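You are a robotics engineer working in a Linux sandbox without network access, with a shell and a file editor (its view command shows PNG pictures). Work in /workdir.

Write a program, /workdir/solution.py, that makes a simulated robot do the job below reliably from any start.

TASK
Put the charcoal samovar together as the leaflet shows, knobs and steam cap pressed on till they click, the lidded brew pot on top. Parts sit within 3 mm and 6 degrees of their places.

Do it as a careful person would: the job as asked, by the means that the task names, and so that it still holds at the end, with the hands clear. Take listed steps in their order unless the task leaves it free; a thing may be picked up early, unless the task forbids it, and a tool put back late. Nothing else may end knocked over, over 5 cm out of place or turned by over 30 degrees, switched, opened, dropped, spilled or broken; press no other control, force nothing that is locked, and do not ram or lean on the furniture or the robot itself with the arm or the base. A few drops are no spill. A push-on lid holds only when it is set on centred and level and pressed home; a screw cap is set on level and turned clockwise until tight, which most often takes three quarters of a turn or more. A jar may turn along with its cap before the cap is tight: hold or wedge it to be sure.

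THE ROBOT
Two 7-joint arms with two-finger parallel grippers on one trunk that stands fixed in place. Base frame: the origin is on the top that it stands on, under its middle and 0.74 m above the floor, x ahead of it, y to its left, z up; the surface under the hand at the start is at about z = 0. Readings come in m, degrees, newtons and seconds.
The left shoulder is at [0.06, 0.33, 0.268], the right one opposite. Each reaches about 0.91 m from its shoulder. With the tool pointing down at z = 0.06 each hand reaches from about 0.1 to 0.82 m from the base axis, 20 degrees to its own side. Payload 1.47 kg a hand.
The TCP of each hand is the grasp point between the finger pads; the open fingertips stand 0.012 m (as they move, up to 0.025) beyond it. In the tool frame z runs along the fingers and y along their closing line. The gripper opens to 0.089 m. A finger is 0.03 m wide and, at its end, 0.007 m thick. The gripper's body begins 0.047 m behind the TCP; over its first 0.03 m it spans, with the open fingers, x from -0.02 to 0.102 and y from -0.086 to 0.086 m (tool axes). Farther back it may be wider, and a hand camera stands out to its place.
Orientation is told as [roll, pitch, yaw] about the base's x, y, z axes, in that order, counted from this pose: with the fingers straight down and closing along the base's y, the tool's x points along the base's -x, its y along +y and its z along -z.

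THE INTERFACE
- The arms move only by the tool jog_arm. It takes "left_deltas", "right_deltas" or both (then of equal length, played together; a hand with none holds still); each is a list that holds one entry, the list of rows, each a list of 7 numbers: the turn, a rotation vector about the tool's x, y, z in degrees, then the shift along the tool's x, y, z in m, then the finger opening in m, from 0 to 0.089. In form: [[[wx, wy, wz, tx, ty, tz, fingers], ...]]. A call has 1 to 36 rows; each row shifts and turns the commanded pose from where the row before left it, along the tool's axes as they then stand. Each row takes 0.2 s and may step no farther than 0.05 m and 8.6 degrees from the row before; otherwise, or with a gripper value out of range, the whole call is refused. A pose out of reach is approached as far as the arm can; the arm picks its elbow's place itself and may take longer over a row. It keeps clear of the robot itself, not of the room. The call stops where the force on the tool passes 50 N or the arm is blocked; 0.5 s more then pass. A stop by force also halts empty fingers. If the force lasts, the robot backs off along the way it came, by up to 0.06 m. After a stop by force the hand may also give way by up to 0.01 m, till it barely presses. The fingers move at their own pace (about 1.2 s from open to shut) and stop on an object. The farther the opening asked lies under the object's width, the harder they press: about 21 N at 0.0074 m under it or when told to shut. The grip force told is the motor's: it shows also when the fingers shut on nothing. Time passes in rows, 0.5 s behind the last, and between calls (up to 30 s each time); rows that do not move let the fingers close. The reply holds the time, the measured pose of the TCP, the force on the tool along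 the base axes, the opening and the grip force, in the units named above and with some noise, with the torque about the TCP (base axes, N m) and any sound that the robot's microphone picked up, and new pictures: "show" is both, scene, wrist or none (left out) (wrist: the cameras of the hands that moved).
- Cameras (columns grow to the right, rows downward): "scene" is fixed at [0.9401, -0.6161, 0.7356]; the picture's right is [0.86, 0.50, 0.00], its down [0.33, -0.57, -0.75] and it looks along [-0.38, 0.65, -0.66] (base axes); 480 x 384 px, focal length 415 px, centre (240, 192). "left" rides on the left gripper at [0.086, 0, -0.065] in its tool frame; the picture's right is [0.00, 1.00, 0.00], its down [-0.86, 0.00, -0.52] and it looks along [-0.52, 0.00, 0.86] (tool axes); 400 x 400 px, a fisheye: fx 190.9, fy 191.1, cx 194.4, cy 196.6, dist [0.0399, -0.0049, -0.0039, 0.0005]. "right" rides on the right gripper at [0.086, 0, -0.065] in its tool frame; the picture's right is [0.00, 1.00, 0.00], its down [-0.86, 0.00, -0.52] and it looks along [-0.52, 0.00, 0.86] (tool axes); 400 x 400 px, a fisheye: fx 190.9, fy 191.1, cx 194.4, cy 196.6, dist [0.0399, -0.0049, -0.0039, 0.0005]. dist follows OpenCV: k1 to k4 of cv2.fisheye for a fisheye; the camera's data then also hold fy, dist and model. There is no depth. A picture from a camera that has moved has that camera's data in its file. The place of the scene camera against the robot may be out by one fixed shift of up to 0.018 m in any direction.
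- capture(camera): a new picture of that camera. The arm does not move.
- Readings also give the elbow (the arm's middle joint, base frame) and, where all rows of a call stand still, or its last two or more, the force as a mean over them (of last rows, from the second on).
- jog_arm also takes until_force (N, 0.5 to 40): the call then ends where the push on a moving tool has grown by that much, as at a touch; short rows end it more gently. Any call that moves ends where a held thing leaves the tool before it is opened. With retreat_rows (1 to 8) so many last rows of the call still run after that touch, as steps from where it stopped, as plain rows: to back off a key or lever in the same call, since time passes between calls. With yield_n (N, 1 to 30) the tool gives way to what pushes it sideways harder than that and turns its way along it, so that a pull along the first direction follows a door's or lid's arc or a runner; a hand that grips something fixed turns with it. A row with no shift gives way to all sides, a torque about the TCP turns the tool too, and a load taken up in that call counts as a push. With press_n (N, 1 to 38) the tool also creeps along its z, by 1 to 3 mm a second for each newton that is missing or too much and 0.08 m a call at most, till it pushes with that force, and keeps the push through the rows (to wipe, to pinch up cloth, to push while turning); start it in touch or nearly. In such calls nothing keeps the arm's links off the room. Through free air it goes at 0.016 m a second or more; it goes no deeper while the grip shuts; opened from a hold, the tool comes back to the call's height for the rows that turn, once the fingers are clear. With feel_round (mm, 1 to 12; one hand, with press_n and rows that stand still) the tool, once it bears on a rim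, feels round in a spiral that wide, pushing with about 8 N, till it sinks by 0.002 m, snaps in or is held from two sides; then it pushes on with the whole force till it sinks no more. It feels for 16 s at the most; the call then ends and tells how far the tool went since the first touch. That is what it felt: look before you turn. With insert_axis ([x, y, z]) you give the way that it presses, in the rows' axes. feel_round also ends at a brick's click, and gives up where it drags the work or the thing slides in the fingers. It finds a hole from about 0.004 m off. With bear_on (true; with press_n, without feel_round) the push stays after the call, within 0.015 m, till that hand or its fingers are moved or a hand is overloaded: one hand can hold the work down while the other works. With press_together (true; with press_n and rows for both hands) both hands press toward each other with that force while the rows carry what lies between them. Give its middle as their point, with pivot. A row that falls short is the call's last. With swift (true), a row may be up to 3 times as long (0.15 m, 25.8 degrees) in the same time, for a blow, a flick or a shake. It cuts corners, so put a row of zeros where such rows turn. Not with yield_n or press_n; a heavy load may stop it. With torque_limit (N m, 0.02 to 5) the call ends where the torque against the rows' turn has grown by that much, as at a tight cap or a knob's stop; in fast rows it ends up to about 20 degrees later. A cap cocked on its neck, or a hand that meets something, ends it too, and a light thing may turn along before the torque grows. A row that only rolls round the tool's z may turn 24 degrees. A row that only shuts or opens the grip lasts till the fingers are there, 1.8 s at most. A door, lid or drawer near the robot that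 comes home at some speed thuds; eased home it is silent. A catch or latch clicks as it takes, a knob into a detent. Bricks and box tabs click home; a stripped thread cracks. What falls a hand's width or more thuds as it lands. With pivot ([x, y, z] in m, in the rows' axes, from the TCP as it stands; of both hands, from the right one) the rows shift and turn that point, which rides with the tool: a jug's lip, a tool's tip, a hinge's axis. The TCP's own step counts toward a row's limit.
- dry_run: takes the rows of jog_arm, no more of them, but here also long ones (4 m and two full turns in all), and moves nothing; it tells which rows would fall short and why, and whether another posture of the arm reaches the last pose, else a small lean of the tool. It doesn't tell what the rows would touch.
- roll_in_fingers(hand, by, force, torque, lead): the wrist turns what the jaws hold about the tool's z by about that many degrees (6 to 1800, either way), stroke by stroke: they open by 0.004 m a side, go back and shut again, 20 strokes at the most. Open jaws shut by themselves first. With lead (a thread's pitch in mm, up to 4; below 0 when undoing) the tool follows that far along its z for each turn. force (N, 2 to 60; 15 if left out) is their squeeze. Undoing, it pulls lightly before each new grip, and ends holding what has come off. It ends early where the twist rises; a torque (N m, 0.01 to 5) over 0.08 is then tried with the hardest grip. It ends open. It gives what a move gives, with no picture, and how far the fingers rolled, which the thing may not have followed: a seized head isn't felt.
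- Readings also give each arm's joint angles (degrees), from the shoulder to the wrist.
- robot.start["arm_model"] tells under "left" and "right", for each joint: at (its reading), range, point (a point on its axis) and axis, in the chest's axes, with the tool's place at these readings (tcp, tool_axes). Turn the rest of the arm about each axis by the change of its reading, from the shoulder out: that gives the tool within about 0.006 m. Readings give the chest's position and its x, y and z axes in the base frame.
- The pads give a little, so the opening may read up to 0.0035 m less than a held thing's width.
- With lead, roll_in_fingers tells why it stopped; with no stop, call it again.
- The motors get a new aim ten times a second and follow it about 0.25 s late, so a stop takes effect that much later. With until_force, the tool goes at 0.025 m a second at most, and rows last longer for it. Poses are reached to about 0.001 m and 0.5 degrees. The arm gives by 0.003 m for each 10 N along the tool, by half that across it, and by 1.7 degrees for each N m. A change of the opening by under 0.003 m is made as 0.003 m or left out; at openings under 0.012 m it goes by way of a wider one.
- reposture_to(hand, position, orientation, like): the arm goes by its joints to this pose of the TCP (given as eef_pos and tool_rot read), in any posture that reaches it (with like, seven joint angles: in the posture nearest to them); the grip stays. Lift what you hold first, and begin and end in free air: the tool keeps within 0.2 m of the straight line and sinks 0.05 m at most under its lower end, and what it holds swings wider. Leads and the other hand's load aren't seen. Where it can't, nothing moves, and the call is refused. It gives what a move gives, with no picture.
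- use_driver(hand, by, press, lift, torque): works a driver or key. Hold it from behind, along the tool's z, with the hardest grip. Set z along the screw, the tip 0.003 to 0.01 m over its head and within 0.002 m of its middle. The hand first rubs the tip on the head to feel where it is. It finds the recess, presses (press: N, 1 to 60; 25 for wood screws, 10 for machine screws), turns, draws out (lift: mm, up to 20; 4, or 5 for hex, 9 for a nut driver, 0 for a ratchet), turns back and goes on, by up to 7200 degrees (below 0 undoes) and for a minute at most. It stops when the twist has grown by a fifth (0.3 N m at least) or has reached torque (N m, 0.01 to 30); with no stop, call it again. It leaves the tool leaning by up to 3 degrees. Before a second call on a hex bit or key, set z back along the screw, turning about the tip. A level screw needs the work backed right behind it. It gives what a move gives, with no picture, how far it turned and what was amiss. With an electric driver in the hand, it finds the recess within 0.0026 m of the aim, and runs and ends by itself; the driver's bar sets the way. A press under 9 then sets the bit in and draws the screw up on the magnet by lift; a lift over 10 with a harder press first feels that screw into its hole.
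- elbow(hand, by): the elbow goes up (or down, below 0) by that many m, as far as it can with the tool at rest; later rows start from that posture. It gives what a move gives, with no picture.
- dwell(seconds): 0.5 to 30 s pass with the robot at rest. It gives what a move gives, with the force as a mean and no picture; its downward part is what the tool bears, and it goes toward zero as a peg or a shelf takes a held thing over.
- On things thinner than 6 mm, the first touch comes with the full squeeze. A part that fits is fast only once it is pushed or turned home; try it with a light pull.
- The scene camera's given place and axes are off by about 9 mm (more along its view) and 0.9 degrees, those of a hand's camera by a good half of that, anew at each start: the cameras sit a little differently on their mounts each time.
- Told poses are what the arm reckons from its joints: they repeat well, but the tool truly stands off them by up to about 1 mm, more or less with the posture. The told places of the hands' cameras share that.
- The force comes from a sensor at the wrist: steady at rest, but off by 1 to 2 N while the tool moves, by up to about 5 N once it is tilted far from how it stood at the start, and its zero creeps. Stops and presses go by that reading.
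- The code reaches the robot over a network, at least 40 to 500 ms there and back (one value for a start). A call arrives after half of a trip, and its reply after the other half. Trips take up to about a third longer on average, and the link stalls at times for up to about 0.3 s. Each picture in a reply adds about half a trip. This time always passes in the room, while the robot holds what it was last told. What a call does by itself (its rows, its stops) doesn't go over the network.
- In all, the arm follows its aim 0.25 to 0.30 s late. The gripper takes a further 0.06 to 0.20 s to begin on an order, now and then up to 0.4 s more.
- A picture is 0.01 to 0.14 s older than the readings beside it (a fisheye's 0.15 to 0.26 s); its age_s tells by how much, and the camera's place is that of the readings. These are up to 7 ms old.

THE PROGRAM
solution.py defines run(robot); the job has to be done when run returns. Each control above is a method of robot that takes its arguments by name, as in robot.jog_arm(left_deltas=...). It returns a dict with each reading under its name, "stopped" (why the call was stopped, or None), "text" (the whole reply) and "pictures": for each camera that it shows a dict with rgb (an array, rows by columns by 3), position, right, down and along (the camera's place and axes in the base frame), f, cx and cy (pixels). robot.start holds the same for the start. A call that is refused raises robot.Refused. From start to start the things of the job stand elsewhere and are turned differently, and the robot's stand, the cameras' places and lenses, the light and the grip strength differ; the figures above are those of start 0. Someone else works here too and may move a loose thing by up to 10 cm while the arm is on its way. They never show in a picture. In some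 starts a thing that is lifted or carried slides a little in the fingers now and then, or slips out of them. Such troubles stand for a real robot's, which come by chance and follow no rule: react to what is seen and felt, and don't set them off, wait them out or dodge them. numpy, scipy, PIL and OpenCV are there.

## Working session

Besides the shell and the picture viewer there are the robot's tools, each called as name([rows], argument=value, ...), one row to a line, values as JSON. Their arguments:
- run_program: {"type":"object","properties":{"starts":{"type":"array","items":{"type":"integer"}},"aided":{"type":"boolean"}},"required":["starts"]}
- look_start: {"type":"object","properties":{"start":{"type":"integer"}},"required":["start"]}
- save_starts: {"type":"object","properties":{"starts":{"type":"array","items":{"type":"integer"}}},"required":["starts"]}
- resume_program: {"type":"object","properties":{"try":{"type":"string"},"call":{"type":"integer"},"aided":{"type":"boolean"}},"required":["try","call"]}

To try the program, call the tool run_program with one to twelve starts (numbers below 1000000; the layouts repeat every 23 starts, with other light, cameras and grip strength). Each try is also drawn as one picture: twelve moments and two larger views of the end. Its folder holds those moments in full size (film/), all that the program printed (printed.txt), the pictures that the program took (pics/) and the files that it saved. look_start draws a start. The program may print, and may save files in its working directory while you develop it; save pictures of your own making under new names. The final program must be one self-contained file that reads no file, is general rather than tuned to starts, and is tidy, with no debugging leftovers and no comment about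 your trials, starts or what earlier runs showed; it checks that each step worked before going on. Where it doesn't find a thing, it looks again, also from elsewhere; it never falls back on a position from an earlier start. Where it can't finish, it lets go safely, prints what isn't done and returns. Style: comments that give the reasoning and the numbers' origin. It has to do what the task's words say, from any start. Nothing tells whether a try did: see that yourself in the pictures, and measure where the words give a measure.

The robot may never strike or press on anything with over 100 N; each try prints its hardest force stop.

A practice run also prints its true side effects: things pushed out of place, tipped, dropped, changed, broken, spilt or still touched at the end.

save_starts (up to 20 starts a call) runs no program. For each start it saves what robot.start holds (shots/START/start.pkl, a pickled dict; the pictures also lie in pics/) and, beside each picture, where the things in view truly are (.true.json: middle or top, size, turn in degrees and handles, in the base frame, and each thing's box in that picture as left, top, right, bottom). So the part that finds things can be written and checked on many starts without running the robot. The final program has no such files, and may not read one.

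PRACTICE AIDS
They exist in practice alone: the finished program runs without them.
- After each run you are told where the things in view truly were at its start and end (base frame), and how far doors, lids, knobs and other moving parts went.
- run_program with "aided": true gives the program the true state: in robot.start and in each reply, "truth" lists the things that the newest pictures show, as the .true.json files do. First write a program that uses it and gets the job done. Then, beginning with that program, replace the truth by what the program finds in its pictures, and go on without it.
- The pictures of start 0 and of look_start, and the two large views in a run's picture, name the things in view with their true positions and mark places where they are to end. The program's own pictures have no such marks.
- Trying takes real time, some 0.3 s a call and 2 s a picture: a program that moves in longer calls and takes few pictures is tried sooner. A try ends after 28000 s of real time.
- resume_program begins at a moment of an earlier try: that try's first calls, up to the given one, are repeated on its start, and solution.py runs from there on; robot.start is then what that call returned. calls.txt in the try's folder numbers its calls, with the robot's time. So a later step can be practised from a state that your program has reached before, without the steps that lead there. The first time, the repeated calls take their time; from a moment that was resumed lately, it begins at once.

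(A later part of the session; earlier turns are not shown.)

```bash
cd /workdir; ls; ls src tmp; cat build.sh; cat py
```

```text
__pycache__
build.sh
dev.py
dv.py
ex.py
mb.py
pics
py
runs
shots
sol.py
solution.py
src
start0
tmp
vis.py
src:
10_geometry.py
20_hand.py
30_things.py
40_sight.py
45_find.py
50_arm.py

tmp:
M.pkl
a.png
aided_assembly.py
b.png
c1.py
c10.py
c2.py
c3.py
c4.py
c5.py
c6.py
c7.py
c8.py
c9.py
clusters.txt
col.npy
collect.py
dd.py
ds.py
found.pkl
g008.pkl
g008b.pkl
k1.py
k2.py
k3.py
list.py
m009.pkl
m_parts.py
m_sam.py
mounts.pkl
mounts2.pkl
ortho.py
p1.py
p2.py
par.pkl
r010.pkl
s1.py
s2.py
s3.py
sam.pkl
sheet.py
t1.py
t2.py
t3.py
t4.py
t5.py
t6.py
t7.py
t8.py
t9.py
v1.py
v2.py
v3.py
v4.py
v5.py
v6.py
v7.py
#!/bin/bash
cd /workdir; python3 - <<'P'
import glob
open('sol.py','w').write('\n\n'.join(open(f).read().rstrip('\n')+'\n' for f in sorted(glob.glob('src/*.py'))))
P
#!/bin/bash
cd /workdir; OMP_NUM_THREADS=1 OPENBLAS_NUM_THREADS=1 PYTHONPATH=/workdir:/workdir/tmp:$PYTHONPATH exec python3 "$@"
```

```bash
cd /workdir; cat src/00* src/10_geometry.py src/20_hand.py
```

```text
from functools import cached_property
from itertools import pairwise

import cv2
import numpy as np
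from scipy import ndimage
from scipy.spatial.transform import Rotation

MM = 0.001
X, Y, Z = np.eye(3)


# ---------------------------------------------------------------- geometry

def unit(v):
    return v / np.maximum(np.linalg.norm(v, axis=-1, keepdims=True), 1e-12)


def turn(vector):
    """Rotation matrix of a rotation vector in degrees."""
    return cv2.Rodrigues(np.radians(np.asarray(vector, float)))[0]


def turn_of(matrix):
    """Rotation vector, in degrees, of a rotation matrix."""
    return Rotation.from_matrix(matrix).as_rotvec(degrees=True)


def angle(a, b):
    return np.degrees(np.arccos(np.clip(unit(a) @ unit(b), -1, 1)))


def heading(degrees):
    return turn(Z * degrees) @ X


def bearing(v):
    return np.degrees(np.arctan2(v[1], v[0]))


def swing(a, b):
    """The shortest rotation that takes direction a to direction b."""
    axis = np.cross(a, b)
    if np.linalg.norm(axis) < 1e-9:
        axis = np.cross(a, X if abs(a[0]) < 0.9 else Y)
    return turn(unit(axis) * angle(a, b))


class Pose:
    """A rigid placement: rotation R, then shift p."""

    def __init__(self, p=(0, 0, 0), R=np.eye(3)):
        self.p, self.R = np.array(p, float), np.array(R, float)

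    def __matmul__(self, other):
        return Pose(self(other.p), self.R @ other.R)

    def __call__(self, points):
        return np.asarray(points, float) @ self.R.T + self.p

    @property
    def inv(self):
        return Pose(-self.p @ self.R, self.R.T)

    @property
    def axis(self):
        return self.R[:, 2]

    def shifted(self, by):
        return Pose(self.p + by, self.R)

    def nudged(self, step, about=(0, 0, 0)):
        """Shifted by step[:3] and turned by step[3:], in the outer frame's axes, about a point of its own."""
        R = turn(step[3:]) @ self.R
        return Pose(self(about) + step[:3] - R @ about, R)


# ---------------------------------------------------------------- solid models

WOOD, BRASS, BLACK, BROWN, COPPER, WHITE, BLUE, TIN, FLOOR = range(9)


class Lathe:
    """A solid of revolution. The profile is (radius, height) in mm, counterclockwise round the material;
    a third entry changes the material from that corner on."""

    def __init__(self, material, profile, at=(0, 0, 0), axis=Z):
        self.frame = Pose(np.array(at) * MM, swing(Z, unit(np.array(axis, float))))
        self.corners = np.array([c[:2] for c in profile]) * MM
        self.materials = []
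        for corner in profile[:-1]:
            material = corner[2] if len(corner) > 2 else material
            self.materials.append(material)


class Prism:
    """A convex quadrangle (x, z in mm) drawn out from y0 to y1, then turned by R."""

    def __init__(self, material, polygon, y0, y1, R=np.eye(3)):
        self.material = material
        self.ends = [np.array([(x, y, z) for x, z in polygon]) * MM @ R.T for y in (y0, y1)]
        along = unit(self.ends[1][0] - self.ends[0][0])
        sides = unit(np.cross(along, np.roll(self.ends[0], -1, 0) - self.ends[0]))
        sides *= np.sign(((self.ends[0] - self.ends[0].mean(0)) * sides).sum(1))[:, None]
        self.normals = np.vstack([sides, -along, along])
        self.offsets = (self.normals * np.vstack([self.ends[0], self.ends[0][0], self.ends[1][0]])).sum(1)
        near, far = self.ends
        self.faces = [(near[k - 1], near[k], far[k], far[k - 1]) for k in (1, 2, 3, 0)] + self.ends


def rod(material, radius, start, end):
    axis = np.subtract(end, start)
    length = np.linalg.norm(axis)
    return Lathe(material, [(0, 0), (radius, 0), (radius, length), (0, length)], start, axis)


def block(material, low, high):
    return Prism(material, [(low[0], low[2]), (high[0], low[2]), (high[0], high[2]), (low[0], high[2])],
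                 low[1], high[1])


def spread(length, spacing, least=1):
    """Evenly spaced fractions of a line, none at its ends."""
    n = max(least, int(length / spacing + 0.37))
    return (np.arange(n) + 0.5) / n


class Shape:
    """A union of lathes and prisms that can tell its edges from a viewpoint and be hit by rays."""

    def __init__(self, pieces, spacing=1.5):
        self.pieces, self.spacing = pieces, spacing * MM
        self.prisms = [p for p in pieces if isinstance(p, Prism)]
        cones, rims = [], []
        for lathe in pieces:
            if isinstance(lathe, Lathe):
                self._add_lathe(lathe, cones, rims)
        for prism in self.prisms:
            self._add_prism(prism, rims)
        self.origins = np.array([c[0].p for c in cones]).reshape(-1, 3)
        self.frames = np.array([c[0].R for c in cones]).reshape(-1, 3, 3)
        self.starts, self.ends, self.slopes = (np.array([c[k] for c in cones]).reshape(-1, 2) for k in (1, 2, 3))
        self.materials = np.array([c[4] for c in cones] + [p.material for p in self.prisms])
        self.rims = [np.concatenate(column) for column in zip(*rims)]
        runs = [spread(np.linalg.norm(c[2] - c[1]), self.spacing) for c in cones]
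        self.limb_cone = np.repeat(np.arange(len(cones)), [len(r) for r in runs]).astype(int)
        self.limb_run = np.concatenate(runs + [[]])

    def _add_lathe(self, lathe, cones, rims):
        steps = unit(np.diff(lathe.corners, axis=0))
        slopes = np.column_stack([steps[:, 1], -steps[:, 0]])
        for k, material in enumerate(lathe.materials):
            cones.append((lathe.frame, lathe.corners[k], lathe.corners[k + 1], slopes[k], material))
            r, z = lathe.corners[k]
            if r > 0:
                phi = 2 * np.pi * spread(2 * np.pi * r, self.spacing, 12)
                out = np.column_stack([np.cos(phi), np.sin(phi), 0 * phi]) @ lathe.frame.R.T
                axis = lathe.frame.axis
                sharp = slopes[k] @ slopes[k - 1] < 0.8 or material != lathe.materials[k - 1]
                rims.append((lathe.frame.p + r * out + z * axis, np.cross(axis, out),
                             *(s[0] * out + s[1] * axis for s in (slopes[k - 1], slopes[k])),
                             np.full(len(phi), sharp)))

    def _add_prism(self, prism, rims):
        n = len(prism.ends[0])
        for k in range(n):
            lines = [(prism.ends[0][k], prism.ends[1][k], (k - 1) % n)]
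            lines += [(prism.ends[e][k], prism.ends[e][(k + 1) % n], n + e) for e in (0, 1)]
            for a, b, other in lines:
                run = spread(np.linalg.norm(b - a), self.spacing)[:, None]
                ones = np.ones_like(run)
                rims.append((a + run * (b - a), ones * unit(b - a), ones * prism.normals[k],
                             ones * prism.normals[other], np.full(len(run), True)))

    def edges(self, eye):
        """Points, tangents and validity of all creases and contours, hidden ones included."""
        points, tangents, first, second, sharp = self.rims
        front = [((eye - points) * normal).sum(1) > 0 for normal in (first, second)]
        found = [(points, tangents, (front[0] != front[1]) | (sharp & front[0]))]
        # On a cone the contour lies at the two azimuths where the normal is square to the line of sight.
        local = np.einsum('sij,si->sj', self.frames, eye - self.origins)
        cosine = (((self.slopes * self.starts).sum(1) - self.slopes[:, 1] * local[:, 2])
                  / (self.slopes[:, 0] * np.hypot(local[:, 0], local[:, 1]) + 1e-12))
        c = self.limb_cone
        step = (self.ends - self.starts)[c]
        place = self.starts[c] + self.limb_run[:, None] * step
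        for side in (-1, 1):
            phi = np.arctan2(local[:, 1], local[:, 0]) + side * np.arccos(np.clip(cosine, -1, 1))
            out = (self.frames[:, :, 0] * np.cos(phi)[:, None] + self.frames[:, :, 1] * np.sin(phi)[:, None])[c]
            axis = self.frames[c, :, 2]
            found.append((self.origins[c] + place[:, :1] * out + place[:, 1:] * axis,
                          unit(step[:, :1] * out + step[:, 1:] * axis), np.abs(cosine[c]) < 1))
        return [np.concatenate(column) for column in zip(*found)]

    def cast(self, eye, rays):
        """Distance to the first hit of each ray from the eye (inf for a miss), and the material there."""
        hits = []
        if len(self.origins):
            axes, off = self.frames[:, :, 2], eye - self.origins
            z0, dz = (off * axes).sum(1), rays @ axes.T
            a, b, c = 1 - dz * dz, rays @ off.T - z0 * dz, (off * off).sum(1) - z0 * z0
            nr, nz = self.slopes.T
            rest = (self.slopes * self.starts).sum(1) - nz * z0
            qa, qb = nr * nr * a - (nz * dz) ** 2, nr * nr * b + rest * nz * dz
            root = np.sqrt(np.maximum(qb * qb - qa * (nr * nr * c - rest * rest), 0))
            t = (-qb + np.array([-1, 1])[:, None, None] * root) / np.where(np.abs(qa) < 1e-14, 1e-14, qa)
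            dr = np.sqrt(np.maximum((a * t + 2 * b) * t + c, 0)) - self.starts[:, 0]
            dh = z0 + t * dz - self.starts[:, 1]
            run = nr * dh - nz * dr
            good = (t > 0) & (np.abs(nr * dr + nz * dh) < 1e-6) & (run >= 0)
            good &= run <= np.linalg.norm(self.ends - self.starts, axis=1)
            hits.append(np.where(good, t, np.inf).min(0))
        for prism in self.prisms:
            speed = rays @ prism.normals.T + 1e-15
            t = (prism.offsets - prism.normals @ eye) / speed
            enter, leave = np.where(speed < 0, t, 0).max(1), np.where(speed > 0, t, np.inf).min(1)
            hits.append(np.where((enter < leave) & (enter > 0), enter, np.inf)[:, None])
        hits = np.hstack(hits)
        distance = hits.min(1)
        return distance, np.where(np.isfinite(distance), self.materials[hits.argmin(1)], -1)

    def skin(self, spacing):
        """Points about that far apart on all faces, with their normals, areas and materials."""
        patches = []
        for origin, frame, start, end, slope, material in zip(self.origins, self.frames, self.starts, self.ends,
                                                              self.slopes, self.materials):
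            length = np.linalg.norm(end - start)
            runs = spread(length, spacing)
            for k, (r, z) in enumerate(start + runs[:, None] * (end - start)):
                phi = 2 * np.pi * (spread(2 * np.pi * r, spacing, 4) + 0.382 * (k + len(patches)))
                out = np.column_stack([np.cos(phi), np.sin(phi), 0 * phi]) @ frame.T
                patches.append((origin + r * out + z * frame[:, 2], slope[0] * out + slope[1] * frame[:, 2],
                                2 * np.pi * r * length / len(runs), material))
        for prism in self.prisms:
            for (a, b, c, d), normal in zip(prism.faces, prism.normals):
                u = spread(np.linalg.norm(b - a), spacing)[:, None, None]
                v = spread(np.linalg.norm(d - a), spacing)[None, :, None]
                points = ((1 - v) * (a + u * (b - a)) + v * (d + u * (c - d))).reshape(-1, 3)
                patches.append((points, np.tile(normal, (len(points), 1)),
                                np.linalg.norm(np.cross(c - a, d - b)) / 2, prism.material))
        counts = np.array([len(patch[0]) for patch in patches])
        points, normals, areas, materials = zip(*patches)
        return np.vstack(points), np.vstack(normals), np.repeat(areas / counts, counts), np.repeat(materials, counts)
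# ---------------------------------------------------------------- the hand

WIDE = 0.089
LENS = Pose([0.086, 0, -0.065], turn(Y * -31.2) @ turn(Z * 90))  # the hand camera in the tool frame, as told


def tip_of(width):
    """How far the fingertips stand beyond the TCP; measured by touching the table at these openings."""
    return np.interp(width / MM, [0, 20, 30, 50, 70, 89], [24.2, 25, 24.8, 22.9, 18.8, 12.3]) * MM


def bar(start, end, half_thickness, half_depth, across):
    """A box (centre, axes, half sizes) that runs from start to end and is half_depth deep along across."""
    start, end = np.array(start, float), np.array(end, float)
    along = unit(end - start)
    return ((start + end) / 2, np.column_stack([along, across, np.cross(along, across)]),
            (np.linalg.norm(end - start) / 2, half_depth, half_thickness))


class Hand:
    """The gripper, its camera and the wrist as boxes in the tool frame; the first two are the finger pads.
    The sizes (mm) were read off pictures that one hand took of the other."""

    def __init__(self, width):
        gap, tip, swung = width / MM / 2, tip_of(width) / MM, (width / MM - 20) / 69
        knuckle = (55 + 24 * swung, -43 - 25 * swung)
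        boxes = [bar((0, s * (gap + 3.7), tip), (0, s * (gap + 3.7), tip - 42), 3.7, 15.3, X) for s in (-1, 1)]
        for s in (-1, 1):
            root = (0, s * (gap + 10), tip - 44)
            boxes += [bar((0, s * (gap + 10), tip - 8), (0, s * (gap + 10), tip - 48), 5, 9, X),
                      bar(root, (0, s * (knuckle[0] + 4), knuckle[1] - 2), 9, 8, X),
                      bar((0, s * knuckle[0], knuckle[1] + 6), (0, s * 45, -88), 9, 7, X),
                      bar(root, (0, s * 19, -70), 8, 14, X)]
        boxes += [bar((2, 0, -46), (2, 0, -90), 52, 27, X), bar((0, 0, -90), (0, 0, -155), 49, 36, X),
                  bar((-45, 0, -79), (-45, 0, -121), 17, 14, X), bar((85, 0, -67), (101, 0, -95), 16, 16, Y),
                  bar((34, 0, -123), (88, 0, -87), 7, 8, Y), bar((0, 8, -155), (0, 8, -180), 47, 39, X),
                  bar((0, 0, -180), (0, 0, -290), 42, 42, X)]
        self.centres, self.axes, self.halves = (np.array(column, float) for column in zip(*boxes))
        self.centres *= MM
        self.halves *= MM
        self.stacked = self.axes.transpose(1, 0, 2).reshape(3, -1)
        self.offsets = np.einsum('bi,bij->bj', self.centres, self.axes)
        signs = np.array([(x, y, z) for x in (-1, 1) for y in (-1, 1) for z in (-1, 1)])
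        self.corners = (self.centres[:, None] + np.einsum('bij,bkj->bki', self.axes, signs * self.halves[:, None])).reshape(-1, 3)

    def distance(self, points):
        """From each point to each box."""
        local = (points @ self.stacked).reshape(-1, *self.halves.shape) - self.offsets
        return np.sqrt((np.maximum(np.abs(local) - self.halves, 0) ** 2).sum(2))

    def cast(self, eye, rays, grow=0.0007):
        """Distance along each ray to the hand; the camera's own housing is left out for an eye at the lens."""
        start = (eye @ self.stacked).reshape(-1, 3) - self.offsets
        slow = 1 / ((rays @ self.stacked).reshape(-1, *self.halves.shape) + 1e-15)
        middle, half = -start * slow, (self.halves + grow) * np.abs(slow)
        enter, leave = (middle - half).max(2), (middle + half).min(2)
        return np.where((enter < leave) & (enter > 0.025), enter, np.inf).min(1)cat: 'src/00*': No such file or directory
```

```bash
cd /workdir; cat src/30_things.py
```

```text
# ---------------------------------------------------------------- the things of the job
# All sizes are in mm and were fitted to the edges in close pictures. A part's origin is the middle of its
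# underside, with z up as it is to sit and x and y as the samovar's.

def sphere_points(n):
    z = 2 * (np.arange(n) + 0.5) / n - 1
    phi = np.arange(n) * np.pi * (3 - np.sqrt(5))
    return np.column_stack([np.sqrt(1 - z * z) * np.cos(phi), np.sqrt(1 - z * z) * np.sin(phi), z])


SIGHTS = sphere_points(200)


class Kind:
    """What all things of one kind share: the shape, and how it is seen and held.

    cloud: surface points to keep the hand off. period: the turn about z after which it looks the same, 0 if round.
    """

    def __init__(self, name, pieces, spacing, period=0, reversible=False, holds=(), loose=True):
        self.name, self.period, self.reversible, self.holds, self.loose = name, period, reversible, holds, loose
        self.shape = Shape(pieces, spacing)
        self.cloud = np.vstack([self.shape.skin(2.5 * spacing * MM)[0], self.shape.rims[0][::2]])
        self.low, self.high = self.cloud.min(0), self.cloud.max(0)
        self.middle = Z * (self.low[2] + self.high[2]) / 2
        self.radius = np.linalg.norm(self.cloud - self.middle, axis=1).max()

    @cached_property
    def dots(self):
        """A few hundred surface points, their materials, and the area each shows to each of the SIGHTS."""
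        points, normals, areas, materials = self.shape.skin(np.sqrt(self.shape.skin(self.radius)[2].sum() / 300))
        shown = []
        for sight in SIGHTS:
            eye = self.middle + sight
            reach = np.linalg.norm(points - eye, axis=1)
            first = self.shape.cast(eye, (points - eye) / reach[:, None])[0]
            shown.append(np.maximum(normals @ sight, 0) * areas * (first > reach - 0.0003))
        shown = np.array(shown, np.float32)
        used = shown.max(0) > 0
        return points[used], materials[used], shown[:, used]


class Thing:
    """A thing of some kind where it is believed to be."""

    def __init__(self, kind, pose):
        self.kind, self.pose = kind, pose

    @property
    def middle(self):
        return self.pose(self.kind.middle)

    @property
    def cloud(self):
        return self.pose(self.kind.cloud)

    def cast(self, eye, rays):
        """Distance to the first hit of each ray (inf for a miss), and the material there."""
        distance, material = np.full(len(rays), np.inf), np.full(len(rays), -1)
        off = self.middle - eye
        near = np.flatnonzero(off @ off - np.maximum(rays @ off, 0) ** 2 < (self.kind.radius + MM) ** 2)
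        for batch in np.array_split(near, len(near) // 4000 + 1) if len(near) else ():
            distance[batch], material[batch] = self.kind.shape.cast(self.pose.inv(eye), rays[batch] @ self.pose.R)
        return distance, material


def samovar_body():
    return [Lathe(BRASS, [(0, 18), (32, 18), (22, 32), (22, 52), (39.3, 62.6), (57.9, 87.3), (58.5, 109.5),
                          (57.2, 127.3), (50.5, 143), (52, 147), (52, 150), (46.6, 150, TIN), (52, 120), (49, 90),
                          (42, 66.4), (19.5, 66.4), (19.5, 81), (18.9, 81), (16.4, 73), (16.4, 66.4), (0, 66.4)])]


def samovar_fittings():
    """The square foot, the tap at -y and the two forks with their notched seats."""
    pieces = [block(BRASS, (-47.4, -47.4, 13), (47.4, 47.4, 18.5)),
              Lathe(BRASS, [(0, 67), (9.75, 67), (9.75, 90), (6.5, 90), (5.7, 87.5, BLACK), (5.7, 70), (0, 70)],
                    (0, -88, 0)),
              rod(BRASS, 3.2, (0, -40, 73.5), (0, -81, 73.5)), rod(BRASS, 3.7, (0, -95, 80.4), (0, -109.7, 70.6)),
              rod(BRASS, 3.7, (0, -109.7, 70.6), (0, -110.6, 57))]
    for R in (np.eye(3), turn(Z * 180)):
        for y in (-23.5, 23.5):
            pieces.append(rod(BRASS, 2.6, R @ (50, y, 120), R @ (95.2, y, 120)))
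            pieces += [Prism(BRASS, [(88 + s * 3.5, 120), (88 + s * 7.9, 120), (88 + s * 7.9, 135), (88 + s * 3.5, 130)],
                             y - 2, y + 2, R) for s in (-1, 1)]
    return pieces


def tube(material, inner, outer, low, high, at=(0, 0, 0), axis=Z):
    return Lathe(material, [(inner, low), (outer, low), (outer, high), (inner, high), (inner, low)], at, axis)


BODY = Kind('samovar body', samovar_body(), 2)
SAMOVAR = Kind('samovar', samovar_body() + samovar_fittings(), 2, period=360)
GRIP = Kind('wooden grip', [
    Lathe(BRASS, [(0, -27.5), (3, -27.5), (3, -20, BROWN), (6, -20), (9, -15), (9, 15), (6, 20), (3, 20, BRASS),
                  (3, 27.5), (0, 27.5)])], 1.2, reversible=True)
KEY = Kind('tap key', [
    Lathe(BRASS, [(0, 0), (2.8, 0), (4.5, 2), (4.5, 17.5), (9, 17.5), (9, 20), (3.6, 22), (0, 22)]),
    *[tube(BRASS, 3.3, 6.9, -2.9, 2.9, (x, 0, 38.2 + z), Y) for x, z in ((9, 0), (-9, 0), (0, 8.2), (0, -8.2))]],
    1, period=180)
FLUE = Kind('flue', [
    Lathe(COPPER, [(12.8, 0), (14.8, 0), (16, 2), (16, 118), (14.8, 120), (12.8, 120, BLACK), (12.8, 0)])],
    2, reversible=True)
PINS = Kind('pins and vent', [rod(BRASS, 1.5, (40, 0, 14.5), (40, 0, 21)), rod(BRASS, 1.5, (-40, 0, 14.5), (-40, 0, 21)),
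                              rod(BRASS, 3.4, (0, 40, 14.5), (0, 40, 21.2))], 0.8)
LID = Kind('ring lid', [
    Lathe(BRASS, [(19, 0), (43, 0), (46, 7), (53, 7), (54, 8.5), (54, 10), (42.4, 14), (21.6, 17.6), (21.6, 32),
                  (16.5, 32), (16.5, 3.4), (19, 0)]), *PINS.shape.pieces], 1.5, period=360)
CAP = Kind('steam cap', [
    Lathe(BRASS, [(5, 0), (8.4, 0), (8.4, 14.5), (3, 17.7), (0, 17.7), (0, 10, BLACK), (5, 10), (5, 0)])], 0.8)
KNOB = Kind('lid knob', [
    Lathe(BLACK, [(3, 0), (8.1, 0), (8.6, 10), (9.8, 15), (9.8, 18.3), (4, 20.8), (0, 20.8), (0, 10), (3, 10), (3, 0)])],
    0.8)
CROWN = Kind('crown', [
    Lathe(BRASS, [(18.5, 0), (20.8, 0), (20.8, 8), (29, 23.3), (29, 34), (24.4, 34), (22.6, 30), (22.6, 24.5),
                  (17.8, 21), (17.2, 3), (18.5, 0)])], 1.5)
POT = Kind('brew pot', [
    Lathe(WHITE, [(0, 0), (21.2, 0), (22.5, 11.3), (26.6, 19.9), (28.9, 25.2, BLUE), (28.9, 33, WHITE), (28.6, 39.8),
                  (21.1, 52), (15.6, 52, BLACK), (15.6, 46), (24, 30), (15, 8), (0, 8)]),
    rod(WHITE, 5, (-24, 0, 20.4), (-39.6, 0, 31)), rod(WHITE, 3.3, (-39.6, 0, 31), (-47.9, 0, 50.2)),
    *[rod(WHITE, 2.9, (a[0], 0, a[1]), (b[0], 0, b[1]))
      for a, b in pairwise([(23, 44.6), (42.8, 45.2), (46.6, 32.8), (42.7, 25.9), (26, 21)])]], 1.5, period=360)
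POT_LID = Kind('pot lid', [
    Lathe(WHITE, [(0, 0), (13, 0), (15, 2), (15, 7), (20, 7), (20, 9), (12, 12), (5.5, 13.5, BLUE), (6.8, 16),
                  (6.8, 24.5), (4, 26), (0, 26)])], 1.2)

BOARD_HALF, BOARD_TOP, KEY_HOLDER = (120, 145), 10, (70, 90, 0)
SLAB = block(WOOD, (-BOARD_HALF[0], -BOARD_HALF[1], 0), (*BOARD_HALF, BOARD_TOP))
DRYING_BOARD = Kind('drying board', [SLAB], 4, period=180, loose=False)
FIXTURES = Kind('holders and rails', [
    tube(WOOD, 16.3, 21.3, 10, 22, (-70, 90, 0)), tube(WOOD, 4.8, 10, 10, 29, KEY_HOLDER),
    *[block(WOOD, (x - 2.6, -110, 10), (x + 2.6, -80.5, 15)) for x in (-62.5, -37.5, 37.5, 62.5)]], 2)
POLISHING_BOARD = Kind('polishing board', [SLAB, *FIXTURES.shape.pieces], 2.5, period=360, loose=False)
LEAFLET = Kind('leaflet', [
    block(WHITE, (-210, -96.5, 0), (210, 96.5, 1)),
    Prism(WHITE, [(-96.5, 0), (-93, 0), (34, 263), (31, 265)], -210, 210, turn(Z * 90))], 5, period=360, loose=False)
```

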